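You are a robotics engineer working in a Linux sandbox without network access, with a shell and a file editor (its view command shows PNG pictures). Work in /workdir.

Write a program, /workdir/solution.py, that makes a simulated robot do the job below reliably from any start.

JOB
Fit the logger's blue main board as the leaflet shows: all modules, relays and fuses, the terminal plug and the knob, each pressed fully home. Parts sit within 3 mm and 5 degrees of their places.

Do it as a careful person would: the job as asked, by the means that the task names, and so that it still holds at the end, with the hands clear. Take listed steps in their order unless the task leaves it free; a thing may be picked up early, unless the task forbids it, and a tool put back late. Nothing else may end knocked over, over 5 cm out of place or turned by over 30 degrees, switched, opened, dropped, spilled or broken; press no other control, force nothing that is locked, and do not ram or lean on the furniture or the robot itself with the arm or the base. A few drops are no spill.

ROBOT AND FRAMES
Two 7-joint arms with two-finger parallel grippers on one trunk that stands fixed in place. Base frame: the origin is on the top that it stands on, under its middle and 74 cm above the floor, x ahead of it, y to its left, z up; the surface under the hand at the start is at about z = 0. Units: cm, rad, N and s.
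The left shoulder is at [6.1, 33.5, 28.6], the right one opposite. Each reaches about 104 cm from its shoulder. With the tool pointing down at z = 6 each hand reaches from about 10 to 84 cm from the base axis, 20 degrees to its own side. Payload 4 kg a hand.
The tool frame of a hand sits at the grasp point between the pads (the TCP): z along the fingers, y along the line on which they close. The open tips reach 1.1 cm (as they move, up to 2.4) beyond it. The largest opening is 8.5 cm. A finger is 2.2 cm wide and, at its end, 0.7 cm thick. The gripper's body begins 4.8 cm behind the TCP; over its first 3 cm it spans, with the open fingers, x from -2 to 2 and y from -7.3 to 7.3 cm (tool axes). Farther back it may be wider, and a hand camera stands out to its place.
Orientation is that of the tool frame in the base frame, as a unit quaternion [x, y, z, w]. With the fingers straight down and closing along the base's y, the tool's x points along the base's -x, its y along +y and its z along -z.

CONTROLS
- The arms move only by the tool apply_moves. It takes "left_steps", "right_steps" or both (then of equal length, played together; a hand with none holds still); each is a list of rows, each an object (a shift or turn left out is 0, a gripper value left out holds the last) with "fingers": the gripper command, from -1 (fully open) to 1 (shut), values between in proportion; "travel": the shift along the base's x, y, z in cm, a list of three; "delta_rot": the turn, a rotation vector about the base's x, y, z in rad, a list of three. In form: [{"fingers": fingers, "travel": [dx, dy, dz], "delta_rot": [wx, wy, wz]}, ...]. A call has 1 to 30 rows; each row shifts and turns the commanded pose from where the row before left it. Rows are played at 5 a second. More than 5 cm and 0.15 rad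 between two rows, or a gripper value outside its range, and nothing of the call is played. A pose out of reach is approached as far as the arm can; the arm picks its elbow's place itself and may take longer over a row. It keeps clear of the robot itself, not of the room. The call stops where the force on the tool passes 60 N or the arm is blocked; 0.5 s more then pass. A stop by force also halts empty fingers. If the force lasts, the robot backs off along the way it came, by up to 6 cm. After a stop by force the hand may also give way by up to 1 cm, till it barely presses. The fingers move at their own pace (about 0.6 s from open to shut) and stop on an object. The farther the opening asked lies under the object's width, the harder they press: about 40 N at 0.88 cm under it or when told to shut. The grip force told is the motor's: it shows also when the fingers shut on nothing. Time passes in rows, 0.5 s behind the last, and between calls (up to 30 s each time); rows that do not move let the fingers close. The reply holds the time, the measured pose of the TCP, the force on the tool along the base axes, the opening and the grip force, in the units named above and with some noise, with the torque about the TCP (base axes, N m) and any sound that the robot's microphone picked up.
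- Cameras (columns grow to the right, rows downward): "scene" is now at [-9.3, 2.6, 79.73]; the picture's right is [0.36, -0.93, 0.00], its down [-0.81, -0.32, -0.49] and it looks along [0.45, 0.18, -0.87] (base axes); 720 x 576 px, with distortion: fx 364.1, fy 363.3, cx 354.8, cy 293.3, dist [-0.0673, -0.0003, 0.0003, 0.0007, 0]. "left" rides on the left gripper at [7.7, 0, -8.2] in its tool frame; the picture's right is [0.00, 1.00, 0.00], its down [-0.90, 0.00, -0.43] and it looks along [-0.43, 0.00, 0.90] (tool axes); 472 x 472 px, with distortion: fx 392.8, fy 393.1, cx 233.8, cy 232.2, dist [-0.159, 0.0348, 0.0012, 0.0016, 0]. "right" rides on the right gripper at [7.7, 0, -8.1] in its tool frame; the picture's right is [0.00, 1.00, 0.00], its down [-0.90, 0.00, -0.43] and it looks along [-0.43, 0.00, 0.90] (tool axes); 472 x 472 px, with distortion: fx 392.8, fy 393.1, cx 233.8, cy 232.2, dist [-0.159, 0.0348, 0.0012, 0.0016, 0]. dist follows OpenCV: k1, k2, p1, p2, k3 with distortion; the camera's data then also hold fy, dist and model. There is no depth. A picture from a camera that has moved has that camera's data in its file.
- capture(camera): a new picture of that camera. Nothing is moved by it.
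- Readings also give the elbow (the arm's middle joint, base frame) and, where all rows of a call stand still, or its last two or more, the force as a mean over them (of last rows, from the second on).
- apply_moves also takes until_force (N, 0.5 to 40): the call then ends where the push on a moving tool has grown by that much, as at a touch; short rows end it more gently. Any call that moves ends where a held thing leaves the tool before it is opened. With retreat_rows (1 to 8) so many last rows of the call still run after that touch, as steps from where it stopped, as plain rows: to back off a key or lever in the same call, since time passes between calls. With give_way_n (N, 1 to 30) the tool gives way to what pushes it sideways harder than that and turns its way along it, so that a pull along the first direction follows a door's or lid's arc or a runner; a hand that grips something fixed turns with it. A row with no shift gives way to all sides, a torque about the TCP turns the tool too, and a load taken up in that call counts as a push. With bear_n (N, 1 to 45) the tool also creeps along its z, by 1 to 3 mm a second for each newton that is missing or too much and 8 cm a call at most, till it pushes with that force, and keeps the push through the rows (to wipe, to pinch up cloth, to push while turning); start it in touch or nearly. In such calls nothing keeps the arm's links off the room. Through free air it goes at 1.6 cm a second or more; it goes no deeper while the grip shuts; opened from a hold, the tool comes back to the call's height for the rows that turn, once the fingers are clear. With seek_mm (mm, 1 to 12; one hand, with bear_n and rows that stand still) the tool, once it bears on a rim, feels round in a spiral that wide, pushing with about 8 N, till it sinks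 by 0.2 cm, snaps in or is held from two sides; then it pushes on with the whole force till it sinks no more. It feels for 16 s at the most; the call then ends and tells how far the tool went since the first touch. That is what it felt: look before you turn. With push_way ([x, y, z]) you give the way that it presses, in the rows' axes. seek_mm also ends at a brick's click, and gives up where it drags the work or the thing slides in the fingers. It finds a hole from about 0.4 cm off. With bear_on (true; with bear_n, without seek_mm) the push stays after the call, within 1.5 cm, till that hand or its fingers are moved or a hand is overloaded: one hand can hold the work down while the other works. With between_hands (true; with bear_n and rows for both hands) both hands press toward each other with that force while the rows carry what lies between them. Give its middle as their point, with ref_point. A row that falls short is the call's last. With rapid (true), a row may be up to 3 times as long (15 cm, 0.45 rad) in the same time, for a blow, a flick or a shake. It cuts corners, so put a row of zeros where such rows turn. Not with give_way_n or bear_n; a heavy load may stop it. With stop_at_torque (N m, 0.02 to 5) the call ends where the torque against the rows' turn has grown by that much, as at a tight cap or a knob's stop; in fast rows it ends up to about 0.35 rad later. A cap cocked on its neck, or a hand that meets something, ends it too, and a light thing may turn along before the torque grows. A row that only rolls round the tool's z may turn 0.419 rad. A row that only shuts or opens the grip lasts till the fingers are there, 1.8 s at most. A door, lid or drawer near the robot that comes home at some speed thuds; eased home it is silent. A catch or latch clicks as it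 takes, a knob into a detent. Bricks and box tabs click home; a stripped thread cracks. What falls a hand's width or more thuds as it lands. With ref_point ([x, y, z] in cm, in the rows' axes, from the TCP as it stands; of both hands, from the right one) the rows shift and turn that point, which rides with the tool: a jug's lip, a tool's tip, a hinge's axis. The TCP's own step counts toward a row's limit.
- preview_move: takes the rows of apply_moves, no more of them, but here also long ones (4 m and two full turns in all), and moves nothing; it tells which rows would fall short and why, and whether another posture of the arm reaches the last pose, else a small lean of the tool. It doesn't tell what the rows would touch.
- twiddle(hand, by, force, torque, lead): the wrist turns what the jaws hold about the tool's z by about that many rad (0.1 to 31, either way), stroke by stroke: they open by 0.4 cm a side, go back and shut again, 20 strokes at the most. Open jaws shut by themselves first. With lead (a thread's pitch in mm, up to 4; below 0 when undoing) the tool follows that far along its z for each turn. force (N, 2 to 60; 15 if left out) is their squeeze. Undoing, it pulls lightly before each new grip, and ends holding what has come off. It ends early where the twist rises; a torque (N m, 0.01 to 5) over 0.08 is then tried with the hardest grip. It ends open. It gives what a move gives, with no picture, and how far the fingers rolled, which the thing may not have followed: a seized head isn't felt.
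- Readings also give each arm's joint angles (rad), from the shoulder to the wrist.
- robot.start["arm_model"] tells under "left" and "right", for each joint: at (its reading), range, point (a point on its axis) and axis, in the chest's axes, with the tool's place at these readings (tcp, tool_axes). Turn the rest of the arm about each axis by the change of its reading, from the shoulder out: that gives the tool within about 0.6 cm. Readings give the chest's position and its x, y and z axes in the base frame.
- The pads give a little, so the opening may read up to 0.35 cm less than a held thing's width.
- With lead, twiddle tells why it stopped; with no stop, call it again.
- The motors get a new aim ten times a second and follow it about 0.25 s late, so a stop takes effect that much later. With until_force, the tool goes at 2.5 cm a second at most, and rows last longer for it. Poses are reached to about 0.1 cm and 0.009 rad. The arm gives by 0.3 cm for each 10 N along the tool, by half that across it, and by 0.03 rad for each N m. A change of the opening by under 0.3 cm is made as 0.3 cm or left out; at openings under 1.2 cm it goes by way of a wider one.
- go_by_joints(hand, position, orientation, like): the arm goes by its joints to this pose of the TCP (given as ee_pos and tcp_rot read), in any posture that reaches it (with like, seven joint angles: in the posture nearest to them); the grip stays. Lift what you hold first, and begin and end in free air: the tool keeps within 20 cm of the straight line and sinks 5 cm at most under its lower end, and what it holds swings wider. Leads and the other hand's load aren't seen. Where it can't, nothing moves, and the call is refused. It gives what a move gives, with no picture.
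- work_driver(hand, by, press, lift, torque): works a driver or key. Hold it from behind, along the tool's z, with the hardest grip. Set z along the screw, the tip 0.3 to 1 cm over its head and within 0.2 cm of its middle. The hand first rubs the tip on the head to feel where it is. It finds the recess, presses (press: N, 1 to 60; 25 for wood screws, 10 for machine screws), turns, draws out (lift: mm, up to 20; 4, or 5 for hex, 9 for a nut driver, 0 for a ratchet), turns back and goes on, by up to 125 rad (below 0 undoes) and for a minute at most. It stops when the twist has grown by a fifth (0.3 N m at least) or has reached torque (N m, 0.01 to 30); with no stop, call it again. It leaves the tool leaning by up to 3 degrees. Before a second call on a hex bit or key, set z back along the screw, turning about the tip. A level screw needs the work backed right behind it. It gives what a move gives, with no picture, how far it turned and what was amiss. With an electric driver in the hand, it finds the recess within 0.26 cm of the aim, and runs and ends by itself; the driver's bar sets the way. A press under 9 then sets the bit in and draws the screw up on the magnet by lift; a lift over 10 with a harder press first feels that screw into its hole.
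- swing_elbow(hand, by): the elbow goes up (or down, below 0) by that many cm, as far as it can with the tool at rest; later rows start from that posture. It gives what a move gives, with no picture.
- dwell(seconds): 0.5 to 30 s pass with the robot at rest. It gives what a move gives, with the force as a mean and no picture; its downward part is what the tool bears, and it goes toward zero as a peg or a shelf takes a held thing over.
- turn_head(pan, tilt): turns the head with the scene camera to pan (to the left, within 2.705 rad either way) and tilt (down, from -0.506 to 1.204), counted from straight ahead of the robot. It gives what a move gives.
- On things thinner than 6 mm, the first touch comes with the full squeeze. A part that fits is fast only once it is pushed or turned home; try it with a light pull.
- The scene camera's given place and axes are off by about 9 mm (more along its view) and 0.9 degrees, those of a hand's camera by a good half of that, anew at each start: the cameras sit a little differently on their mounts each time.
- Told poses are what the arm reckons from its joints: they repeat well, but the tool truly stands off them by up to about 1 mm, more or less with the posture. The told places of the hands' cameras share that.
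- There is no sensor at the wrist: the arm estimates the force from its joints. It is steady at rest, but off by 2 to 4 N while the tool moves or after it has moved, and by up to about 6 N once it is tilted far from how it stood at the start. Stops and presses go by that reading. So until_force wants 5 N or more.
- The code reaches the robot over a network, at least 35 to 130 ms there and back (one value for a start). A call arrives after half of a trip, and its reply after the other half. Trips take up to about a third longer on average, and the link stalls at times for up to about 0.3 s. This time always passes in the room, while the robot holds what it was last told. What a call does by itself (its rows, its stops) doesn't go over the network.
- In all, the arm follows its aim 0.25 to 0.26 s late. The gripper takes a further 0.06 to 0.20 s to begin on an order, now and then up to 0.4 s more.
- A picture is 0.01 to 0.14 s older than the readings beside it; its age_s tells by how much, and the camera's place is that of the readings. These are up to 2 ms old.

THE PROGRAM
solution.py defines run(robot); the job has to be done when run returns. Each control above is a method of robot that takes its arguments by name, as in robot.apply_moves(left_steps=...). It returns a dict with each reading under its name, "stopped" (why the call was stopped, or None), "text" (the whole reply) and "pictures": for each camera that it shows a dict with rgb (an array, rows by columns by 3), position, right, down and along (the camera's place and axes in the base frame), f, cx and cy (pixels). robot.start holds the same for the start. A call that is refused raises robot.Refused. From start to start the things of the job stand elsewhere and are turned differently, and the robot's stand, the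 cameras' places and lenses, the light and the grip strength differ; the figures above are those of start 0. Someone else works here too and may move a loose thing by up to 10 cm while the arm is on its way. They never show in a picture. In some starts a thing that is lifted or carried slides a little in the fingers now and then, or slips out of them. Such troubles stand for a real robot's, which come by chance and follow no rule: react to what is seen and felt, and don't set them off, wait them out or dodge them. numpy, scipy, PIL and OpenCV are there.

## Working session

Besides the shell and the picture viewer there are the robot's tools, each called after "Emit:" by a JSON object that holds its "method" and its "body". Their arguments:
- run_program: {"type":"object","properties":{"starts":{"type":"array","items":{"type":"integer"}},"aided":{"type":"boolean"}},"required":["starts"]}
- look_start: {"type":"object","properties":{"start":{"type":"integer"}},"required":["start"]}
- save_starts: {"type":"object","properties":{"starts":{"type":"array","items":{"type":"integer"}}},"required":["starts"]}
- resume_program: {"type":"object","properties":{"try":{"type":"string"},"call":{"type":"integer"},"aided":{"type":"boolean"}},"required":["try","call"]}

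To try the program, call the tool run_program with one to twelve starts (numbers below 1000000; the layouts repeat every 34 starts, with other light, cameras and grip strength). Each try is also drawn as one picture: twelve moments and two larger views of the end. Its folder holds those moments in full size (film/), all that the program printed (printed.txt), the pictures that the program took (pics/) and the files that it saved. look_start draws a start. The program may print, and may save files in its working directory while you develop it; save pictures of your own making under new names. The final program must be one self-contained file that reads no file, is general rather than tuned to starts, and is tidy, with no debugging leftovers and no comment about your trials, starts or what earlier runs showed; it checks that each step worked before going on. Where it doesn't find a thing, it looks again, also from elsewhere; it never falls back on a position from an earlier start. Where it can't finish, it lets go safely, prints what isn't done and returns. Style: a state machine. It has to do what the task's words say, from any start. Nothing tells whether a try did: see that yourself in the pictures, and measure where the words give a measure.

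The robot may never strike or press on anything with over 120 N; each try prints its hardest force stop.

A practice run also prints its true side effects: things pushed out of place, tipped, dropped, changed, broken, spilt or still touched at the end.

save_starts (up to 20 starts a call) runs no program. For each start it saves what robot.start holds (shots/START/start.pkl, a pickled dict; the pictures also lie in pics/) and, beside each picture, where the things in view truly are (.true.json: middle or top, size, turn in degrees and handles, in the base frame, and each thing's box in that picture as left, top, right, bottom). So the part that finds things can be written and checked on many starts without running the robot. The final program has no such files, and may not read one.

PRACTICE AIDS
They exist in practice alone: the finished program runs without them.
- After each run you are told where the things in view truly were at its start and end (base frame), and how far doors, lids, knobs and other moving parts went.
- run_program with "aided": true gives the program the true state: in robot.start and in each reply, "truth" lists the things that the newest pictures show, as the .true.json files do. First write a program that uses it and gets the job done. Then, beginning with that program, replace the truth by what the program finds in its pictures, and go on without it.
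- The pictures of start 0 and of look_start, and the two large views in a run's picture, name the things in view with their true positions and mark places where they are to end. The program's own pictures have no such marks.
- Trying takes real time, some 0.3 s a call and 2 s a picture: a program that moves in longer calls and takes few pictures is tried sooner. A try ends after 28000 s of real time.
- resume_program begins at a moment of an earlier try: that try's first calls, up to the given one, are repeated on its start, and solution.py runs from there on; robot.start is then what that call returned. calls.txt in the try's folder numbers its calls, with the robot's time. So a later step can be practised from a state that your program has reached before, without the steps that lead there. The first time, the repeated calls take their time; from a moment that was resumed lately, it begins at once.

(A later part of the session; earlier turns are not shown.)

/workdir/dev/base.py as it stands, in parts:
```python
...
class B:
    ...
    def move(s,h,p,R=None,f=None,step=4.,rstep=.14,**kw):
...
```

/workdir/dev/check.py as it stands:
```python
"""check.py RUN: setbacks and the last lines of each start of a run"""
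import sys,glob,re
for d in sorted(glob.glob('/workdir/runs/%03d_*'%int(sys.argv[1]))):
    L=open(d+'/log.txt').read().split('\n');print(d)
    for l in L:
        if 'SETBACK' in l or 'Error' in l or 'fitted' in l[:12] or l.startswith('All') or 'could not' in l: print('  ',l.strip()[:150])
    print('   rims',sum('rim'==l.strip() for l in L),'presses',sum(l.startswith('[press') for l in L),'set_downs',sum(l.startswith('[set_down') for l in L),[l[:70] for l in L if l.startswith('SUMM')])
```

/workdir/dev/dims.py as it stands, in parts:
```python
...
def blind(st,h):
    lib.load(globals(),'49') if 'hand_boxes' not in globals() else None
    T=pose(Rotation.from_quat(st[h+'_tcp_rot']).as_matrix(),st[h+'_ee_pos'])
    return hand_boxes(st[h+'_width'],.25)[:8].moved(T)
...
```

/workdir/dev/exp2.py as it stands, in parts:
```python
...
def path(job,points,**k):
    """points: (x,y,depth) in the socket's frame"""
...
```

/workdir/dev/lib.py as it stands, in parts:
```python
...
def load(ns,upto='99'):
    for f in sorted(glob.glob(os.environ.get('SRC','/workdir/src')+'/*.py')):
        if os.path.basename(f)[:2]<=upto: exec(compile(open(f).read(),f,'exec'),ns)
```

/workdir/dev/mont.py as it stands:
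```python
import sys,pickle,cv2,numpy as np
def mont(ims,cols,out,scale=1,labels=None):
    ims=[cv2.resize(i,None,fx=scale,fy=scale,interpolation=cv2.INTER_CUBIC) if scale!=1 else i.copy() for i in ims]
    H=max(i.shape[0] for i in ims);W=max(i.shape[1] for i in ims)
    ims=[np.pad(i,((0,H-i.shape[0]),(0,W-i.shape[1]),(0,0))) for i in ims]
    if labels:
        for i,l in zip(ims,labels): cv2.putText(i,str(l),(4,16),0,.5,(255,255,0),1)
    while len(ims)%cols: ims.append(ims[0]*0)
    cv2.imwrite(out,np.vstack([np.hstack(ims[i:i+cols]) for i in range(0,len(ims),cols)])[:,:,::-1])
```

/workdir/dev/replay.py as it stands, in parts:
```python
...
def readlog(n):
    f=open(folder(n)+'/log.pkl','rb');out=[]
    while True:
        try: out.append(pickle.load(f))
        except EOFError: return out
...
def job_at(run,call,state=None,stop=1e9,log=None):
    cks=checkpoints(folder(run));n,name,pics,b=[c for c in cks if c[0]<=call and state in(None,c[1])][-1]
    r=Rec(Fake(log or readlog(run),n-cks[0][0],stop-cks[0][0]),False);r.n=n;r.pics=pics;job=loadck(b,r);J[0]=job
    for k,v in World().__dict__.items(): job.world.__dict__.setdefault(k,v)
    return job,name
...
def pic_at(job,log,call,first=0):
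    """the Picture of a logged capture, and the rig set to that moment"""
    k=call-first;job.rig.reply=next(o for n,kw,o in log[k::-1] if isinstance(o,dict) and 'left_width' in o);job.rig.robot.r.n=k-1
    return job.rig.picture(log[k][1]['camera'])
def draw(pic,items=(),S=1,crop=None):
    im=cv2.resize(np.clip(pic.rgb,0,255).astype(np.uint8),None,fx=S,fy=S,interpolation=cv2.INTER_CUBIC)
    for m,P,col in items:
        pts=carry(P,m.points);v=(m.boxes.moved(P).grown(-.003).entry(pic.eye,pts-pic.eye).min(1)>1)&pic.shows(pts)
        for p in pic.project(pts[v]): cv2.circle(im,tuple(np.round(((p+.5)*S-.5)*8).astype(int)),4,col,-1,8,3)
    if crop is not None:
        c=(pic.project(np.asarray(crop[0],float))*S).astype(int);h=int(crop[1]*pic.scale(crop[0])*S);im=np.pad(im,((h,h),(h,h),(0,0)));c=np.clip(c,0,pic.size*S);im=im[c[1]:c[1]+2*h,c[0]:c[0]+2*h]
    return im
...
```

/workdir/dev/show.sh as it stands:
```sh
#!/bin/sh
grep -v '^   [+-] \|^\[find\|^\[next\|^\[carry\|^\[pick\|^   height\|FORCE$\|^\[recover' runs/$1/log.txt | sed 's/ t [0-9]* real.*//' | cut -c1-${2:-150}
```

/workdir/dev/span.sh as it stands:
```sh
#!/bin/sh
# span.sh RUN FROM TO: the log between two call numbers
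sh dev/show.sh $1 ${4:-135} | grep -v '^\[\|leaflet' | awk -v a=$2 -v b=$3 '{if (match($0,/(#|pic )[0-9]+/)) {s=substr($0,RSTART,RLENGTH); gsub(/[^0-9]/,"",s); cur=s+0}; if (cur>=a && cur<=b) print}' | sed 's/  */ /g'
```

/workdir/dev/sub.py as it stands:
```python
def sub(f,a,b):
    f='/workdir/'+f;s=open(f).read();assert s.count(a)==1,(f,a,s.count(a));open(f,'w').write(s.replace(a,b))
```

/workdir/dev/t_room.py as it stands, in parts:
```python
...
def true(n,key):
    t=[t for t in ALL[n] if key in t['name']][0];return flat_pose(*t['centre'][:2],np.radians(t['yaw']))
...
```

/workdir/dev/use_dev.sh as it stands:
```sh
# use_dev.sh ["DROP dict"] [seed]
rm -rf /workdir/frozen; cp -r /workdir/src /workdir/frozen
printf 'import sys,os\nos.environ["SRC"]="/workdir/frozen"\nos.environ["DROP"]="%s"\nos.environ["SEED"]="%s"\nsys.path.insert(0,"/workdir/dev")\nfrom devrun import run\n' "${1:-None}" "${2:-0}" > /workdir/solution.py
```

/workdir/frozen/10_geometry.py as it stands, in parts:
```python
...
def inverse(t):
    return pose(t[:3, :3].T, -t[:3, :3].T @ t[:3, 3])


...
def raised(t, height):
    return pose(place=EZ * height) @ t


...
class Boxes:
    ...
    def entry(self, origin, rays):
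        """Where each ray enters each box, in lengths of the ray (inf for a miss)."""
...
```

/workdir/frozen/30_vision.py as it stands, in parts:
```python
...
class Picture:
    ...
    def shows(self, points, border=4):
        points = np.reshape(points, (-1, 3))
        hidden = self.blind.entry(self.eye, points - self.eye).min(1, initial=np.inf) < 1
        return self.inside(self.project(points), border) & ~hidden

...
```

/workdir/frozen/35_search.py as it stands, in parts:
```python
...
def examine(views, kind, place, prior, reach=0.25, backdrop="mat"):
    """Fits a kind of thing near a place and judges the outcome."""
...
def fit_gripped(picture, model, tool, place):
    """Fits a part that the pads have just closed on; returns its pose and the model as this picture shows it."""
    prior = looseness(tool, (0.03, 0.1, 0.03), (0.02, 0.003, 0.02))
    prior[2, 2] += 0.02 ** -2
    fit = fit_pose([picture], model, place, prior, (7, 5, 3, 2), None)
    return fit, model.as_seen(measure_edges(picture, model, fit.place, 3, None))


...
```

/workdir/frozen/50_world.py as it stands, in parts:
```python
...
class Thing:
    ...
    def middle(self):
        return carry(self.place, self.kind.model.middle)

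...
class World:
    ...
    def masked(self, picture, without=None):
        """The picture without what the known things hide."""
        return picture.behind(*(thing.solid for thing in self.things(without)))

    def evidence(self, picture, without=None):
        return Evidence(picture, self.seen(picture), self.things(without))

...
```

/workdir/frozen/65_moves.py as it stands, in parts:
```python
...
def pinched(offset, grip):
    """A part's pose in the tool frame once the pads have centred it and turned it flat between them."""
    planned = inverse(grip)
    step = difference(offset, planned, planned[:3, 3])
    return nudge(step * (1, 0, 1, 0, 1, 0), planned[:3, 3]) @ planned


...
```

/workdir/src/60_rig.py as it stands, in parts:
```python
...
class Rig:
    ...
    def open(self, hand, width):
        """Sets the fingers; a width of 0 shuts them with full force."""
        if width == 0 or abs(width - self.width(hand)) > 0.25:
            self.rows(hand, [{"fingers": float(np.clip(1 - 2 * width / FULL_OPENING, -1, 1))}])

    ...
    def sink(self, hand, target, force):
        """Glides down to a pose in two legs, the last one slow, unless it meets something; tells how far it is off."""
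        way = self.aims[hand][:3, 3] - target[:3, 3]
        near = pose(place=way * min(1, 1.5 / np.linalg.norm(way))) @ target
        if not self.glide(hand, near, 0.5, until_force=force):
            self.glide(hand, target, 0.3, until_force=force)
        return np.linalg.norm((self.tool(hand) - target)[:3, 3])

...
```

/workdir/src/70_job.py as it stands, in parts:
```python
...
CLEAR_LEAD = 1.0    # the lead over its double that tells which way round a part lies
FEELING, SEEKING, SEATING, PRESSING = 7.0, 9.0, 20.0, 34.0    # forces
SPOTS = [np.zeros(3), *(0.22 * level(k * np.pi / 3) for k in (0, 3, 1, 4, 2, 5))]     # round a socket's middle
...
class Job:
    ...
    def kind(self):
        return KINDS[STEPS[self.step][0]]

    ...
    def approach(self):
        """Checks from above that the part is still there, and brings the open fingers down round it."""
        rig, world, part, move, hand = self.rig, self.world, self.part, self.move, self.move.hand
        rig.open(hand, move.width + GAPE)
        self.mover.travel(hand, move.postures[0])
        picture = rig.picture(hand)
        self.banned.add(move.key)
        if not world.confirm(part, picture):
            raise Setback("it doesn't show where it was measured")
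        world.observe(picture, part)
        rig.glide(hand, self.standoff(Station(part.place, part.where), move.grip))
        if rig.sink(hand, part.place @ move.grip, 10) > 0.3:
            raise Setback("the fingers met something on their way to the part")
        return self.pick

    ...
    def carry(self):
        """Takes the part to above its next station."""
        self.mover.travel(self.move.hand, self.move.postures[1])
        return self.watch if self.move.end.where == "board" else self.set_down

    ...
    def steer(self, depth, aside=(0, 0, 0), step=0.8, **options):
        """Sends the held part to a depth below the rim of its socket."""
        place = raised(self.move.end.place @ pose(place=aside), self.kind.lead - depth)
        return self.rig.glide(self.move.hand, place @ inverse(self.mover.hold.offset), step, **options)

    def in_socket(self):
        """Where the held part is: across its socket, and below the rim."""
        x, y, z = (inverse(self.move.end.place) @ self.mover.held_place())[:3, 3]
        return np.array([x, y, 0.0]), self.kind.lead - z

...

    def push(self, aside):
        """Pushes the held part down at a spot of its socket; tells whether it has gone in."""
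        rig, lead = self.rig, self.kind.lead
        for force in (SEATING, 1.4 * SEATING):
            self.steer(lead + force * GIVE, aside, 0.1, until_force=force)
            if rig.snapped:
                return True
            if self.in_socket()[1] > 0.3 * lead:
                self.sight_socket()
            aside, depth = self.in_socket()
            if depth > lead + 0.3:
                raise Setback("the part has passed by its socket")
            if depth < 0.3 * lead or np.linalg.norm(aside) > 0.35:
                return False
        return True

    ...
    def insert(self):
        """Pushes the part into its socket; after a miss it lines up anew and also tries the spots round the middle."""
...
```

```bash
cd /workdir; OMP_NUM_THREADS=1 python3 - <<'E'
import sys;sys.path.insert(0,'dev')
from replay import *
ims=[];lab=[]
for run,calls in (('30_17',(574,662)),):
    log=readlog(run)
    for c in calls:
        job,name=job_at(run,c-1,'pick',log=log)
        h=job.move.hand;p=pic_at(job,log,c+1);part=job.part
        tool=job.rig.tool(h);expected = tool @ pinched(inverse(tool) @ part.place, job.move.grip)
        m=job.world.masked(p,part)
        pts=carry(expected,part.kind.model.points)
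        e=m.blind.entry(p.eye,pts-p.eye)<1
        print(c,'eye',p.eye,'hidden by',{i:int(n) for i,n in enumerate(e.sum(0)) if n},len(MAST),len(m.blind))
        fit,model=fit_gripped(m,part.kind.model,tool,expected)
        ims.append(cv2.resize(draw(m,[(part.kind.model,expected,(255,255,0))],8,(part.middle,2)),(600,600)));lab.append(str(c))
print(MAST.middle,MAST.half)
mont(ims,2,'viz/a.png',1,lab)
E
grep -n "MAST" src/4*.py | head
```

```text
574 eye [ 7.14  2.67 11.85] hidden by {5: 360, 24: 41, 25: 41} 12 127
   gripped [0. 0. 0. 0. 0. 0.] sup 0.00 n 0 marks 0 pic 574 TRUE d[ 0.02 -0.08 -0.21] y-22/-21 t88/88
662 eye [46.84 23.63  3.26] hidden by {12: 32, 13: 32} 12 127
   gripped [ 0.05  0.05  0.    0.08 -0.05  0.05] sup 0.20 n 15 marks 48 pic 662 TRUE d[ 0.08  0.1  -0.2 ] y138/134 t88/88
[[  0.     0.     2.1 ]
 [  0.     0.     2.1 ]
 [  0.     0.     2.1 ]
 [  0.     0.     2.1 ]
 [  0.     0.     4.5 ]
 [ -1.5    0.     9.25]
 [ -1.38   0.    15.32]
 [ -4.13   0.    25.97]
 [ -6.88   0.    36.62]
 [ -9.64   0.    47.27]
 [-12.39   0.    57.92]
 [-15.14   0.    68.57]] [[4.97 2.06 2.1 ]
 [4.97 2.06 2.1 ]
 [4.97 2.06 2.1 ]
 [4.97 2.06 2.1 ]
 [3.5  3.5  4.5 ]
 [9.9  2.9  1.65]
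 [2.1  2.1  5.5 ]
 [2.1  2.1  5.5 ]
 [2.1  2.1  5.5 ]
 [2.1  2.1  5.5 ]
 [2.1  2.1  5.5 ]
 [2.1  2.1  5.5 ]]
src/40_arm.py:47:MAST = Boxes.join([drum("black", 0, 0, 10.2, 0, 4.2)[1],
```

View /workdir/viz/a.png

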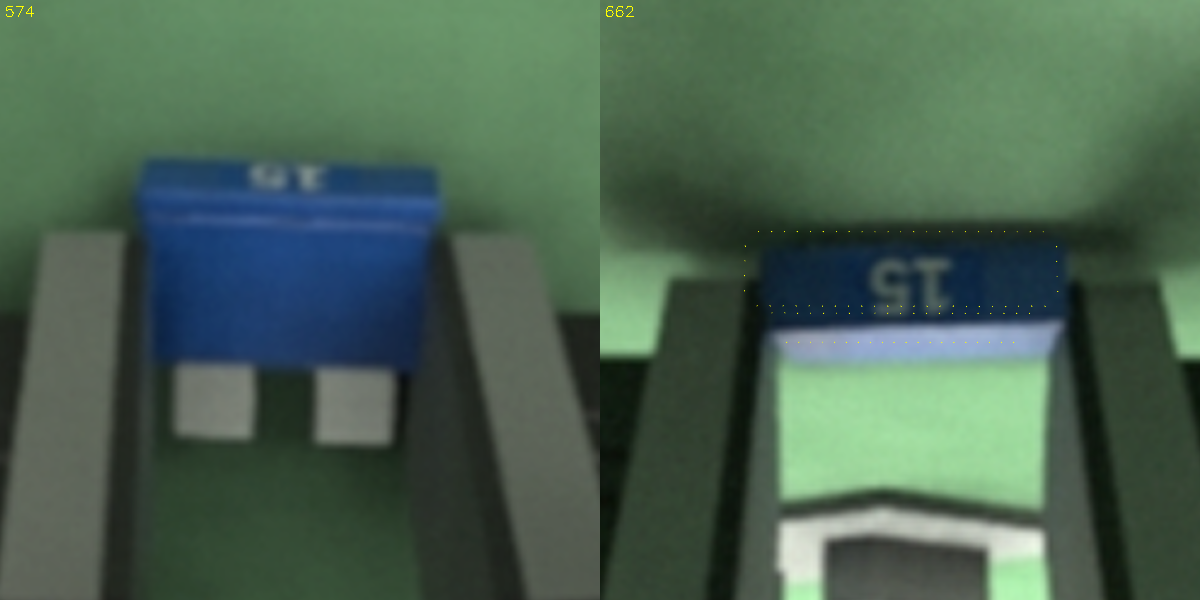

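```bash
cd /workdir; sh dev/span.sh 030_start16 118 160 170; echo; sh dev/span.sh 030_start17 150 210 170
```

```text
 measure controller (11.88 -4.65 5.57 y128.7 t65.5) g2.2 q0.11 s0.15 n69 sc0.13 lead 0.24 TRUE d[-2.29 7.96 5.04] y-105 t0 pic 134
 !! SETBACK in inspect step 1 #134: it can't be made out
 changes [[13.2, -12.4, 0.8]] pic 138
 measure controller (13.33 -12.40 -0.18 y-105.2 t0.2) g59.9 q0.58 s0.47 n484 sc0.53 lead 18.21 TRUE d[-0.07 -0. -0.2 ] y-105 t0 pic 149
 settle table (13.32 -12.50 -0.00 y-105.3 t0.0) TRUE d[-0.08 -0.1 -0.03] y-105 t0
 plan left w1.70 0>0 board (25.92 -7.99 2.01 y-89.2 t0.0) cost 1.5
 confirm True (13.34 -12.46 -0.07 y-105.1 t0.0) TRUE d[-0.06 -0.06 -0.09] y-105 t0 pic 153
 #157 shut w 1.72 F [-0.6, -0.1, 1.9]
 gripped [ 0.01 0. 0. 1.04 -0.04 -0.3 ] sup 0.77 n 112 marks 131 pic 158 TRUE d[-0.05 -0.07 -0.1 ] y-105/-105 t1/1

 #150 rel [-0. 0.01 -0.1 0.12 0.04 0.34] F [1.6, -1.8, -1.8] w 2.4 
 sight_board [ 0.05 0.01 0.02 -0.12 -0.16 -0.19] sup 0.61 n 622
 measure controller (43.76 4.08 -0.11 y176.7 t0.4) g25.1 q0.21 s0.43 n384 sc0.32 lead 10.86 TRUE d[ 0.06 -0.11 -0.14] y176 t0 pic 169
 !! SETBACK in inspect step 1 #169: it can't be made out
 measure controller (28.18 -52.71 2.24 y73.1 t88.2) g0.0 q-1.00 s0.12 n61 sc-0.75 lead 4.13 TRUE d[-16.38 -56.72 1.37] y176 t0 pic 184
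 !! SETBACK in inspect step 1 #184: it can't be made out
 measure controller (43.76 4.11 -0.15 y175.9 t0.3) g52.3 q0.49 s0.72 n686 sc0.61 lead 21.34 TRUE d[ 0.06 -0.09 -0.18] y176 t0 pic 197
 settle table (43.75 4.11 -0.07 y175.8 t0.0) TRUE d[ 0.05 -0.09 -0.09] y176 t0
 plan left w1.70 0>0 board (28.89 -14.81 2.00 y-95.0 t0.0) cost 2.1
 confirm True (43.76 4.14 -0.14 y175.4 t0.0) TRUE d[ 0.06 -0.06 -0.17] y176 t0 pic 202
 #206 shut w 1.73 F [-0.8, -0.3, 1.6]
 gripped [ 0.01 0.09 0.01 0.19 -0.01 -0.29] sup 0.78 n 155 marks 180 pic 207 TRUE d[ 0.16 -0.1 -0.18] y176/176 t0/0
```

```bash
cd /workdir; OMP_NUM_THREADS=1 python3 - <<'E'
import sys;sys.path.insert(0,'dev')
from replay import *
log=readlog('30_17');ims=[];lab=[]
job,name=job_at('30_17',165,'inspect',log=log);part=job.part
for c in range(155,200):
    if log[c][0]=='capture' and log[c][1]['camera']!='scene':
        p=pic_at(job,log,c)
        if p.shows(part.middle)[0]:
            v=job.world.evidence(p,part);s=examine([v],part.kind,part.place,ON_TABLE)
            ims.append(cv2.resize(draw(p,(),2,(part.middle,5)),(400,400)));lab.append('%d q%.2f s%.2f'%(c,s.quality,s.fit.support))
mont(ims,4,'viz/a.png',1,lab)
E
```

```text
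(no output)
```

View /workdir/viz/a.png

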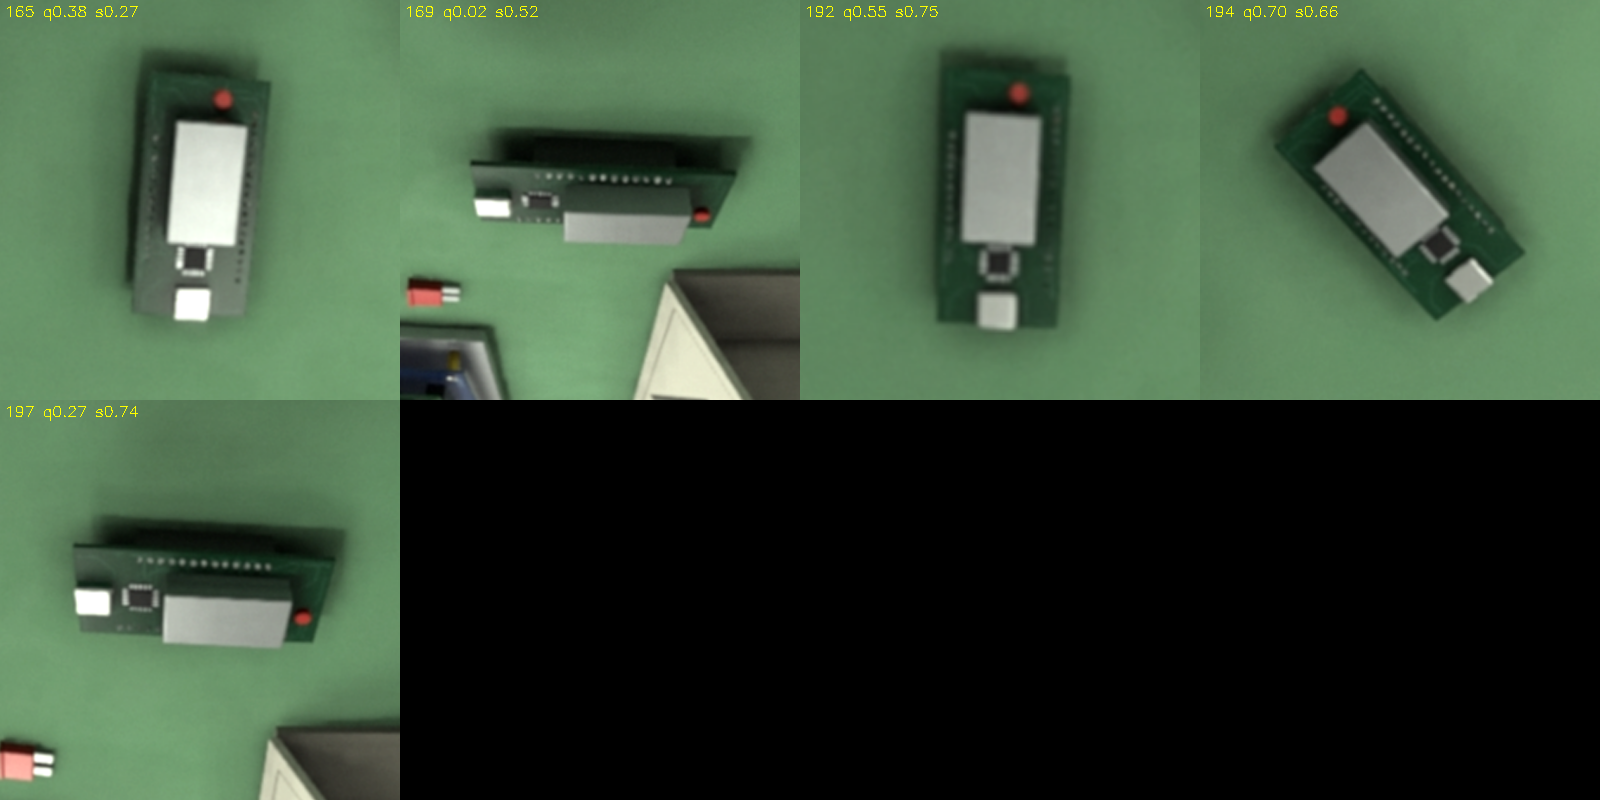

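```bash
cd /workdir; cat > /tmp/e.py <<'E'
import sys;sys.path.insert(0,'dev')
from sub import sub
sub('src/70_job.py','''        if rig.sink(hand, part.place @ move.grip, 10) > 0.3:
''','''        if rig.sink(hand, raised(part.place @ move.grip, -BITE * (part.middle[2] < 0.4)), 10) > 0.3:
''')
sub('src/70_job.py','''FEELING, SEEKING''','''BITE = 0.12         # how much lower than planned the tips go round a flat part, so as not to ride over it
FEELING, SEEKING''')
E
python3 /tmp/e.py; sh dev/use_dev.sh
```

```text
(no output)
```

Emit:
{"method": "run_program", "body": {"starts": [18,19,20,21], "aided": true}}

```text
start 18: the program ran to its end; ended at 1474 s after 703 calls; force stops 0; side effects: none; picture: runs/031_start18/film.png
truly, at the start (base frame, cm): blue main board middle [26.5, -7.2, 2.1], turned -91.0 degrees; display module middle [28.1, 18.1, 0.9], turned 1.0 degrees; controller module middle [22.9, 38.3, 0.9], turned -105.0 degrees; red driver module middle [18.6, -30.4, 1.4], turned 137.0 degrees; purple shunt module middle [36.5, -31.2, 1.0], turned 75.0 degrees; orange relay middle [35.9, -24.4, 1.1], turned -92.0 degrees; orange relay middle [32.5, -38.5, 1.1], turned -165.0 degrees; red blade fuse middle [39.9, 24.5, 0.2], turned 10.0 degrees; blue blade fuse middle [24.4, 13.1, 0.2], turned 17.0 degrees; green terminal plug middle [22.0, -35.8, 0.8], turned -173.0 degrees; silver knob middle [14.0, -9.3, 0.9], turned 69.0 degrees; logger leaflet middle [54.5, -13.5, 13.3], turned -91.0 degrees; fuse stand middle [27.5, 26.5, 0.6], turned -90.0 degrees
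truly, at the end (base frame, cm): blue main board middle [26.5, -7.2, 2.1], turned -91.0 degrees; display module middle [30.5, -1.1, 3.0], turned -91.0 degrees; controller module middle [25.3, -0.6, 2.9], turned -91.0 degrees; red driver module middle [30.3, -8.7, 3.4], turned -91.0 degrees; purple shunt module middle [25.2, -8.0, 3.1], turned -91.0 degrees; orange relay middle [26.2, -14.4, 4.0], turned -92.0 degrees; orange relay middle [30.5, -14.5, 4.0], turned -92.0 degrees; red blade fuse middle [21.4, 1.5, 3.3], turned -91.0 degrees; blue blade fuse middle [21.3, -2.5, 3.2], turned -89.0 degrees; green terminal plug middle [21.2, -7.9, 3.2], turned -91.0 degrees; silver knob middle [21.9, -14.7, 3.9], turned 164.0 degrees
All parts are fitted.SUMMARY calls 703 pics 701 t 1474 real 760 (robot 531) fitted 10 setbacks

start 19: the program ran to its end; ended at 1605 s after 751 calls; force stops 0; side effects: none; picture: runs/031_start19/film.png
truly, at the start (base frame, cm): blue main board middle [22.3, 10.9, 2.1], turned 171.0 degrees; display module middle [36.8, 28.2, 0.9], turned 134.0 degrees; controller module middle [16.7, 29.4, 0.9], turned -98.0 degrees; red driver module middle [19.8, -26.5, 1.4], turned 158.0 degrees; purple shunt module middle [27.6, -5.6, 1.0], turned 35.0 degrees; orange relay middle [27.4, -14.7, 1.1], turned -30.0 degrees; orange relay middle [35.6, -12.3, 1.1], turned 36.0 degrees; red blade fuse middle [36.2, 40.4, 0.2], turned 90.0 degrees; green terminal plug middle [13.8, -17.4, 0.8], turned 46.0 degrees; silver knob middle [9.1, -23.6, 0.9], turned 170.0 degrees; logger leaflet middle [54.7, 15.6, 13.3], turned -86.0 degrees; fuse stand middle [27.5, 36.5, 0.6], turned -90.0 degrees
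truly, at the end (base frame, cm): blue main board middle [22.3, 10.9, 2.1], turned 171.0 degrees; display module middle [27.9, 6.2, 3.0], turned 171.0 degrees; controller module middle [29.1, 11.3, 3.0], turned 171.0 degrees; red driver module middle [20.4, 7.3, 3.4], turned 172.0 degrees; purple shunt module middle [21.7, 12.4, 3.1], turned 171.0 degrees; orange relay middle [15.2, 12.1, 4.0], turned 172.0 degrees; orange relay middle [14.6, 7.8, 4.0], turned 172.0 degrees; red blade fuse middle [31.7, 14.9, 3.2], turned -10.0 degrees; blue blade fuse middle [27.7, 15.5, 3.2], turned 173.0 degrees; green terminal plug middle [22.3, 16.2, 3.2], turned 171.0 degrees; silver knob middle [15.4, 16.3, 3.9], turned 70.0 degrees
All parts are fitted.SUMMARY calls 751 pics 749 t 1604 real 771 (robot 541) fitted 10 setbacks 5:approach: it was measured x1; 5:inspect:ger where it was x1; 6:inspect:an't be made out x1;

start 20: the program ran to its end; ended at 1734 s after 800 calls; force stops 0; side effects: none; picture: runs/031_start20/film.png
truly, at the start (base frame, cm): blue main board middle [25.4, 5.9, 2.1], turned -88.0 degrees; display module middle [34.8, 27.9, 0.9], turned 110.0 degrees; controller module middle [26.2, 26.7, 0.9], turned -84.0 degrees; red driver module middle [16.6, -18.1, 1.4], turned -147.0 degrees; purple shunt module middle [37.5, 4.1, 1.0], turned 12.0 degrees; orange relay middle [10.0, -23.3, 1.1], turned -53.0 degrees; orange relay middle [32.0, -16.1, 1.1], turned -158.0 degrees; red blade fuse middle [50.4, 40.0, 0.2], turned 117.0 degrees; blue blade fuse middle [36.6, 39.8, 0.2], turned -123.0 degrees; green terminal plug middle [31.4, -10.3, 0.8], turned -63.0 degrees; silver knob middle [15.6, -28.9, 0.9], turned -67.0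 degrees; logger leaflet middle [56.1, 5.5, 13.3], turned -80.0 degrees; fuse stand middle [27.5, 36.5, 0.6], turned -90.0 degrees
truly, at the end (base frame, cm): blue main board middle [25.4, 5.9, 2.1], turned -88.0 degrees; display module middle [29.0, 12.2, 3.0], turned -88.0 degrees; controller module middle [23.8, 12.5, 2.9], turned -88.0 degrees; red driver module middle [29.2, 4.7, 3.4], turned -89.0 degrees; purple shunt module middle [24.0, 5.1, 3.0], turned -88.0 degrees; orange relay middle [29.8, -1.1, 4.0], turned -89.0 degrees; orange relay middle [25.4, -1.2, 4.1], turned -88.0 degrees; red blade fuse middle [19.7, 14.4, 3.2], turned 94.0 degrees; blue blade fuse middle [19.8, 10.4, 3.3], turned -86.0 degrees; green terminal plug middle [20.1, 5.0, 3.2], turned -88.0 degrees; silver knob middle [21.2, -1.8, 3.9], turned 89.0 degrees
All parts are fitted.SUMMARY calls 800 pics 798 t 1734 real 860 (robot 595) fitted 10 setbacks 2:carry:t of the fingers x1; 6:pick: part as planned x1; 6:inspect:ger where it was x1;

start 21: the program ran to its end; ended at 1424 s after 664 calls; force stops 0; side effects: none; picture: runs/031_start21/film.png
truly, at the start (base frame, cm): blue main board middle [28.9, -21.0, 2.1], turned -88.0 degrees; display module middle [25.5, 16.0, 0.9], turned -96.0 degrees; controller module middle [30.9, -1.7, 0.9], turned -40.0 degrees; purple shunt module middle [28.1, -53.5, 1.0], turned -96.0 degrees; orange relay middle [28.3, -61.3, 1.1], turned -81.0 degrees; orange relay middle [10.2, -63.3, 1.1], turned 138.0 degrees; red blade fuse middle [9.4, -21.6, 0.2], turned 101.0 degrees; blue blade fuse middle [8.6, -8.7, 0.2], turned 106.0 degrees; green terminal plug middle [21.9, -38.1, 0.8], turned -96.0 degrees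; silver knob middle [36.5, -60.1, 0.9], turned -37.0 degrees; fuse stand middle [27.5, 6.5, 0.6], turned -90.0 degrees; logger leaflet middle [54.1, -31.7, 13.3], turned -85.0 degrees
truly, at the end (base frame, cm): blue main board middle [28.9, -21.0, 2.1], turned -88.0 degrees; display module middle [32.5, -14.6, 3.0], turned -88.0 degrees; controller module middle [27.3, -14.4, 3.0], turned -88.0 degrees; red driver module middle [32.7, -22.2, 3.4], turned -88.0 degrees; purple shunt module middle [27.5, -21.8, 3.0], turned -88.0 degrees; orange relay middle [29.0, -28.2, 4.1], turned -89.0 degrees; orange relay middle [33.3, -28.0, 4.0], turned -88.0 degrees; red blade fuse middle [23.2, -12.6, 3.2], turned 90.0 degrees; blue blade fuse middle [23.4, -16.5, 3.2], turned 92.0 degrees; green terminal plug middle [23.6, -21.9, 3.2], turned -88.0 degrees; silver knob middle [24.7, -28.7, 3.9], turned -103.0 degrees
All parts are fitted.SUMMARY calls 664 pics 662 t 1424 real 704 (robot 502) fitted 10 setbacks 8:inspect:an't be made out x1;
```

```bash
cd /workdir; python3 dev/check.py 31; cat > dev/seated.py <<'E'
"""seated.py RUNS...: true poses of the parts in the board's frame at the end of aided runs"""
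import sys,glob,pickle,numpy as np,collections
np.set_printoptions(precision=2,suppress=True,linewidth=200)
S=collections.defaultdict(list)
for n in sys.argv[1:]:
  for d in sorted(glob.glob('/workdir/runs/%03d_*'%int(n))):
    f=open(d+'/log.pkl','rb');last={}
    while True:
        try: name,kw,o=pickle.load(f)
        except EOFError: break
        if name=='capture' and isinstance(o,dict) and o.get('truth'):
            b=[t for t in o['truth'] if 'main board' in t['name']]
            if not b: continue
            b=b[0];a=np.radians(b['yaw']);R=np.array([[np.cos(a),-np.sin(a),0],[np.sin(a),np.cos(a),0],[0,0,1]])
            for t in o['truth']:
                p=(np.array(t['centre'])-b['centre'])@R
                if t is not b and abs(p[0])<11 and abs(p[1])<7 and p[2]<2.4: last[t['name']+('+' if 'relay' in t['name'] and p[1]>2 else '')]=[p[0],p[1],t['centre'][2],(t['yaw']-b['yaw']+90)%180-90,t['tilt']]
    for k,v in last.items(): S[k].append(v)
for k,v in S.items():
    v=np.array(v);print(k,len(v),'\n  z',v[:,2],'\n  min',v.min(0),'max',v.max(0))
E
python3 dev/seated.py 25 30 31
```

```text
/workdir/runs/031_start18
   All parts are fitted.
   rims 0 presses 0 set_downs 3 []
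/workdir/runs/031_start19
   !! SETBACK in approach step 5 #411: it doesn't show where it was measured
   !! SETBACK in inspect step 5 #419: it is no longer where it was
   !! SETBACK in inspect step 6 #499: it can't be made out
   All parts are fitted.
   rims 0 presses 0 set_downs 3 []
/workdir/runs/031_start20
   !! SETBACK in carry step 2 #238: it has slipped out of the fingers
   !! SETBACK in pick step 6 #524: the fingers did not close on the part as planned
   !! SETBACK in inspect step 6 #532: it is no longer where it was
   All parts are fitted.
   rims 0 presses 0 set_downs 4 []
/workdir/runs/031_start21
   !! SETBACK in inspect step 8 #534: it can't be made out
   All parts are fitted.
   rims 0 presses 0 set_downs 2 []
display module 10 
  z [3. 3. 3. 3. 3. 3. 3. 3. 3. 3.] 
  min [-6.29  3.73  3.    0.    0.  ] max [-6.15  3.89  3.    0.    0.  ]
controller module 10 
  z [2.9 2.9 2.9 3.  2.9 2.9 2.9 3.  2.9 3. ] 
  min [-6.65 -1.48  2.9   0.    0.  ] max [-6.51 -1.32  3.    1.    0.  ]
red driver module 10 
  z [3.4 3.4 3.4 3.4 3.4 3.4 3.4 3.4 3.4 3.4] 
  min [ 1.3   3.74  3.4  -1.    0.  ] max [1.47 3.85 3.4  1.   0.  ]
purple shunt module 10 
  z [3.1 3.1 3.  3.  3.  3.1 3.1 3.1 3.  3. ] 
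  min [ 0.75 -1.44  3.    0.    0.  ] max [ 0.85 -1.29  3.1   1.    3.  ]
orange relay+ 10 
  z [4. 4. 4. 4. 4. 4. 4. 4. 4. 4.] 
  min [ 7.12  4.13  4.   -1.    0.  ] max [7.26 4.31 4.   1.   2.  ]
orange relay 10 
  z [4.  4.  4.  4.  4.  4.  4.  4.  4.1 4.1] 
  min [ 7.1  -0.25  4.   -1.    0.  ] max [ 7.24 -0.05  4.1   1.    4.  ]
red blade fuse 10 
  z [3.2 3.3 3.1 3.2 3.2 3.2 3.3 3.2 3.2 3.2] 
  min [-8.69 -5.53  3.1  -2.    0.  ] max [-8.5  -5.25  3.3   2.    1.  ]
blue blade fuse 10 
  z [3.3 3.2 3.2 3.2 3.1 3.3 3.2 3.2 3.3 3.2] 
  min [-4.69 -5.45  3.1  -1.    0.  ] max [-4.54 -5.28  3.3   2.    1.  ]
green terminal plug 10 
  z [3.2 3.2 3.2 3.2 3.2 3.2 3.2 3.2 3.2 3.2] 
  min [ 0.71 -5.33  3.2   0.    0.  ] max [ 0.91 -5.23  3.2   0.    1.  ]
silver knob 10 
  z [3.9 3.9 3.9 3.9 3.9 3.9 3.9 3.9 3.9 3.9] 
  min [  7.55  -4.47   3.9  -85.     0.  ] max [ 7.67 -4.25  3.9  81.    0.  ]
```

```bash
cd /workdir; python3 - <<'E'
import json
t=json.load(open('shots/0/pics/000_scene.true.json')) if __import__('os').path.exists('shots/0/pics/000_scene.true.json') else None
import glob;print(glob.glob('shots/0/*')+glob.glob('shots/0/pics/*'))
print(json.dumps(t)[:1500] if t else '')
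E
for r in 030_start15 030_start16 030_start17 031_start18 031_start19 031_start20 031_start21; do echo $r; awk '/^\[insert\] step [67]/{f=1} /^\[next_step/{f=0} f' runs/$r/log.txt | grep "rel\|heard\|height\|^\[press" | cut -c1-120; done
```

```text
['shots/0/start.pkl', 'shots/0/pics', 'shots/0/pics/000_scene.png', 'shots/0/pics/000_left.json', 'shots/0/pics/000_left.png', 'shots/0/pics/000_scene.json', 'shots/0/pics/000_scene.true.json', 'shots/0/pics/000_right.true.json', 'shots/0/pics/000_right.png', 'shots/0/pics/000_left.true.json', 'shots/0/pics/000_right.json']
{"time_s": 0.0, "things": [{"name": "blue main board", "centre": [40.9, 26.6, 2.1], "size": [24.4, 15.4, 4.3], "yaw": -145.0, "tilt": 0, "foot_top_z": [0.0, 4.3], "box": [305, 211, 381, 297]}, {"name": "display module", "centre": [41.2, 56.6, 0.9], "size": [8.0, 3.6, 1.9], "yaw": 70.0, "tilt": 0, "foot_top_z": [0.0, 1.9], "box": [229, 207, 258, 229]}, {"name": "controller module", "centre": [37.1, 46.5, 0.9], "size": [6.2, 3.0, 1.8], "yaw": -58.0, "tilt": 0, "foot_top_z": [0.0, 1.8], "box": [256, 233, 279, 246]}, {"name": "red driver module", "centre": [31.3, 4.8, 1.4], "size": [3.6, 3.6, 2.7], "yaw": 144.0, "tilt": 0, "foot_top_z": [0.0, 2.7], "box": [399, 299, 420, 318]}, {"name": "purple shunt module", "centre": [6.7, 23.6, 1.0], "size": [3.0, 2.8, 2.0], "yaw": 62.0, "tilt": 0, "foot_top_z": [0.0, 2.0], "box": [285, 364, 303, 381]}, {"name": "orange relay", "centre": [28.9, 38.0, 1.1], "size": [2.8, 2.2, 3.9], "yaw": -173.0, "tilt": 90, "foot_top_z": [0.0, 2.2], "box": [272, 264, 290, 280]}, {"name": "orange relay", "centre": [18.2, 17.8, 1.1], "size": [2.8, 2.2, 3.9], "yaw": 158.0, "tilt": 90, "foot_top_z": [0.0, 2.2], "box": [329, 325, 347, 345]}, {"name": "red blade fuse", "centre": [63.8, 32.3, 0.2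], "size": [1.9, 0.5, 1.9], "yaw": -11.0, "tilt": 88, "foot_top_z": [-0.1, 0.5], "box": [349, 185, 358, 191]}, {"name": "blue blade fuse", "centre": [50.7, 40.8, 0.2], "size": [1.9, 0.5, 1.9], "yaw": 107.0, "tilt": 88, "foot_top_z": [-0.1, 0.5], "box": [305, 207, 312, 213]}, 
030_start15
     #550 heard snap
     #550 rel [-0.01  0.01 -0.02 -0.59 -0.16  0.14] F [1.1, 1.1, 3.5] w 1.92 20N
   height 6 -0.05 -0.05 g6.5 q0.84 s0.73 n88 sc0.78 | -0.05 g6.5 q0.84 s0.73 n88 sc0.78 | 0.34 g4.3 q0.55 s0.31 n42 sc0.
     #622 heard snap
     #622 rel [-0.02  0.05  0.02 -0.2  -0.1  -0.12] F [-0.3, 0.7, 2.6] w 1.89 20N
   height 7 -0.03 -0.03 g2.0 q0.36 s0.89 n108 sc0.61 | -0.03 g2.0 q0.36 s0.89 n108 sc0.61 | 0.36 g0.5 q0.05 s0.42 n56 sc
030_start16
     #453 heard snap
     #453 rel [-0.01  0.04 -0.02 -0.11  0.16  0.39] F [-1.3, -1.0, 2.7] w 1.88 20N
   height 6 0.05 0.05 g3.7 q0.48 s0.74 n89 sc0.61 | 0.05 g3.7 q0.49 s0.73 n88 sc0.61 | 0.53 g1.3 q0.16 s0.28 n44 sc0.22 
     #499 rel [ 0.01  0.08  0.19 -0.04  0.01  0.1 ] F [-2.7, 1.2, 2.1] w 1.85 20N
     #502 rel [ 0.01  0.1   0.18 -0.44 -0.22  0.43] F [-1.0, 2.3, 1.1] w 1.85 28N
   height 7 0.13 0.13 g1.3 q0.23 s0.72 n87 sc0.48 | 0.14 g1.3 q0.23 s0.71 n86 sc0.47 | 0.15 g1.2 q0.22 s0.64 n78 sc0.43 
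[press] step 7 #512 pic 512 t 1118 real 592 (robot 403)
     #516 heard snap
   height 7 -0.04 -0.05 g1.7 q0.22 s0.69 n83 sc0.46 | -0.04 g1.7 q0.22 s0.71 n85 sc0.46 | 0.48 g-1.4 q-0.20 s0.20 n30 sc
030_start17
     #517 heard snap
     #517 rel [-0.03  0.08  0.   -0.27 -0.13  0.09] F [-0.2, -1.3, 2.6] w 1.84 20N
   height 6 -0.03 -0.03 g3.9 q0.50 s0.76 n92 sc0.63 | -0.02 g3.8 q0.50 s0.75 n91 sc0.63 | 0.49 g1.0 q0.12 s0.26 n39 sc0.
     #700 heard snap
     #700 rel [ 0.    0.03  0.14 -0.18 -0.01  0.08] F [1.5, -1.4, 1.8] w 1.84 20N
   height 7 0.15 0.10 g1.4 q0.13 s0.47 n57 sc0.30 | 0.14 g1.3 q0.12 s0.51 n64 sc0.31 | 0.15 g1.2 q0.11 s0.58 n73 sc0.35 
031_start18
     #526 heard snap
     #526 rel [-0.03  0.04  0.07 -0.14  0.15  0.07] F [-0.9, 2.6, 2.9] w 1.88 20N
   height 6 0.07 0.06 g3.8 q0.50 s0.84 n102 sc0.67 | 0.07 g3.8 q0.50 s0.85 n103 sc0.68 | 0.55 g1.2 q0.15 s0.36 n58 sc0.2
     #597 heard snap
     #597 rel [-0.03 -0.    0.04 -0.17 -0.04 -0.14] F [-0.6, 1.6, 3.9] w 1.88 20N
   height 7 0.03 0.02 g1.5 q0.15 s0.61 n63 sc0.38 | 0.03 g1.5 q0.15 s0.65 n66 sc0.40 | 0.58 g-1.2 q-0.18 s0.16 n24 sc-0.
031_start19
     #584 heard snap
     #584 rel [ 0.07  0.05 -0.12 -0.37 -0.09 -0.02] F [-2.0, -0.7, 2.2] w 1.91 20N
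   height 6 -0.02 -0.02 g7.3 q0.68 s0.84 n103 sc0.76 | 0.41 g4.4 q0.38 s0.43 n64 sc0.40 | 0.58 g2.7 q0.19 s0.36 n60 sc0.
     #633 heard snap
     #633 rel [ 0.01  0.06  0.   -0.15 -0.12  0.1 ] F [-0.6, -0.9, -1.0] w 1.91 20N
   height 7 -0.04 -0.04 g3.3 q0.42 s0.92 n108 sc0.67 | -0.03 g3.3 q0.42 s0.91 n107 sc0.66 | 0.44 g0.1 q0.01 s0.38 n55 sc
031_start20
     #574 rel [ 0.02  0.01  0.5  -0.43 -0.23 -0.14] F [-0.8, -0.7, 3.1] w 1.87 20N
     #575 heard snap
     #575 rel [ 0.02  0.02  0.07 -0.59 -0.43 -2.12] F [-1.7, -0.4, 1.2] w 1.87 seek
     #576 rel [ 0.03  0.03  0.01 -0.21  0.12 -0.51] F [-1.7, 0.1, 2.9] w 1.87 20N
   height 6 0.06 0.06 g7.3 q0.82 s0.75 n80 sc0.79 | 0.06 g7.3 q0.83 s0.77 n82 sc0.80 | 0.52 g3.7 q0.39 s0.37 n56 sc0.38 
     #655 heard snap
     #655 rel [-0.01  0.01  0.1   0.31  0.   -0.03] F [0.7, 2.2, 0.9] w 1.87 20N
   height 7 0.08 0.08 g0.3 q-0.29 s0.84 n101 sc-0.04 | 0.07 g0.3 q-0.29 s0.83 n100 sc-0.04 | 0.11 g0.1 q-0.30 s0.64 n77 
031_start21
     #470 heard snap
     #470 rel [-0.02  0.01 -0.06 -0.45  0.07  0.29] F [0.7, -3.0, 6.5] w 1.91 20N
   height 6 -0.01 -0.01 g6.9 q0.83 s0.84 n101 sc0.84 | 0.33 g5.1 q0.61 s0.37 n52 sc0.49 | 0.58 g2.8 q0.31 s0.33 n54 sc0.
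     #511 heard snap
     #511 rel [-0.08 -0.   -0.05 -0.7   0.21  0.  ] F [-2.5, 1.7, 21.7] w 1.91 20N
     #512 rel [-0.08  0.01 -0.03  0.02  0.22 -0.25] F [0.1, -4.2, 6.1] w 1.91 
   height 7 -0.06 -0.06 g1.2 q0.20 s0.87 n105 sc0.45 | -0.06 g1.2 q0.20 s0.88 n106 sc0.45 | 0.32 g-0.5 q-0.09 s0.34 n45 
```

```bash
cd /workdir; sh dev/span.sh 031_start19 485 560 170 | grep -v "rel\|held"; echo; sh dev/span.sh 031_start20 505 560 170; echo;  sh dev/span.sh 031_start21 520 560 170
```

```text
 measure red fuse (10.08 -23.40 1.46 y-149.1 t96.0) g-0.9 q-0.34 s0.28 n94 sc-0.09 lead inf TRUE d[-27.07 -63.76 1.16] y90 t88 pic 499
 !! SETBACK in inspect step 6 #499: it can't be made out
 measure red fuse (35.39 40.40 0.13 y90.6 t86.7) g16.6 q0.95 s0.93 n316 sc0.94 lead inf TRUE d[ 0.14 0.01 -0.01] y90 t88 pic 529
 settle table (35.38 40.41 0.18 y90.5 t88.4) TRUE d[0.13 0.01 0.01] y90 t88
 plan left w1.80 8l>8l table (29.33 25.67 0.19 y45.0 t88.4) cost 3.7
 confirm True (35.40 40.42 0.13 y90.5 t88.4) TRUE d[ 0.15 0.03 -0.04] y90 t88 pic 535
 #539 shut w 1.91 F [-0.3, -2.3, 0.5]
 gripped [-0.06 0.02 -0.01 0.24 -0.01 -0.44] sup 0.77 n 79 marks 104 pic 540 TRUE d[ 0.09 -0.03 -0.13] y91/91 t88/88
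 measure red fuse (29.42 25.61 0.11 y45.5 t88.3) g16.0 q0.93 s0.88 n299 sc0.91 lead inf TRUE d[-0. 0.04 -0.07] y45 t88 pic 558
 settle table (29.43 25.60 0.17 y45.2 t88.4) TRUE d[ 0. 0.04 -0. ] y45 t88
 plan left w1.80 43h>45l board (31.69 14.97 2.11 y-8.5 t0.0) cost 7.6

 measure red fuse (25.37 25.55 0.11 y44.6 t87.6) g17.0 q0.96 s0.95 n325 sc0.95 lead inf TRUE d[-0.07 -0.02 -0.05] y44 t88 pic 509
 settle table (25.37 25.53 0.17 y44.4 t88.4) TRUE d[-0.06 -0.04 -0. ] y44 t88
 plan right w1.80 43l>45h board (19.57 14.32 2.11 y91.9 t0.0) cost 7.7
 confirm True (25.31 25.57 0.12 y44.7 t88.4) TRUE d[-0.12 -0.01 -0.05] y44 t88 pic 518
 #522 shut w 0.00 F [-0.4, 1.6, 4.0]
 gripped [ 0. -0.06 0. -0.02 -0. -0.17] sup 0.41 n 22 marks 40 pic 523 TRUE d[-7.37 3.35 -0.06] y31/45 t88/88
 !! SETBACK in pick step 6 #524: the fingers did not close on the part as planned
 changes [[33.0, 21.1, 0.8]] pic 529
 !! SETBACK in inspect step 6 #532: it is no longer where it was
 changes [[33.0, 21.1, 0.8]] pic 536
 measure red fuse (32.75 22.31 0.08 y32.3 t88.4) g16.3 q0.94 s0.87 n294 sc0.90 lead inf TRUE d[-0.14 -0.1 -0.09] y31 t88 pic 546
 settle table (32.73 22.31 0.18 y32.2 t88.4) TRUE d[-0.17 -0.09 0. ] y31 t88
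 plan right w1.80 48h>40l board (19.57 14.32 2.11 y91.9 t0.0) cost 7.8
 confirm True (32.74 22.40 0.20 y31.8 t88.4) TRUE d[-0.16 -0.01 0.03] y31 t88 pic 554
 #558 shut w 1.87 F [-0.3, 2.9, 1.9]
 gripped [-0. -0.13 -0.01 0.16 -0. -0.12] sup 0.62 n 69 marks 102 pic 559 TRUE d[-0.09 0.01 -0.17] y33/32 t86/88

 measure plug (23.08 -38.17 0.72 y-96.7 t92.0) g1.9 q0.10 s0.37 n144 sc0.23 lead 2.38 TRUE d[ 4.85 -5.24 -0.12] y-90 t90 pic 534
 !! SETBACK in inspect step 8 #534: it can't be made out
 measure plug (18.25 -32.74 0.73 y-90.1 t89.7) g33.0 q0.91 s0.74 n296 sc0.83 lead 2.66 TRUE d[ 0. 0.07 -0.07] y-90 t90 pic 548
 settle table (18.25 -32.75 0.74 y-90.3 t90.0) TRUE d[ 0.01 0.06 -0.06] y-90 t90
 plan right w2.39 35l>35l table (26.81 -42.19 0.74 y-45.0 t90.0) cost 4.5
 confirm True (18.25 -32.79 0.65 y-89.9 t90.0) TRUE d[ 0.01 0.01 -0.15] y-90 t90 pic 554
 #558 shut w 2.41 F [-0.3, -0.6, 0.0]
 gripped [-0.02 0.01 0. -0.1 0.03 0.34] sup 0.68 n 88 marks 118 pic 559 TRUE d[-0. -0. -0.14] y-90/-90 t90/90
```

```bash
cd /workdir; cat > /tmp/e.py <<'E'
import sys;sys.path.insert(0,'dev')
from sub import sub
sub('src/70_job.py','''    def push(self, aside):
        """Pushes the held part down at a spot of its socket; tells whether it has gone in."""
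        rig, lead = self.rig, self.kind.lead
        for force in (SEATING, 1.4 * SEATING):
            self.steer(lead + force * GIVE, aside, 0.1, until_force=force)
            if rig.snapped:
                return True
''','''    def bear_down(self, aside, force):
        self.steer(self.kind.lead + force * GIVE, aside, 0.1, until_force=force)

    def push(self, aside):
        """Pushes the held part down at a spot of its socket, after a snap once more; tells whether it has gone in."""
        rig, lead = self.rig, self.kind.lead
        for force in (SEATING, 1.4 * SEATING):
            if not rig.snapped:
                self.bear_down(aside, force)
            if rig.snapped:
                self.bear_down(self.in_socket()[0], SEATING)
                return True
''')
E
python3 /tmp/e.py; sh dev/use_dev.sh
```

```text
(no output)
```

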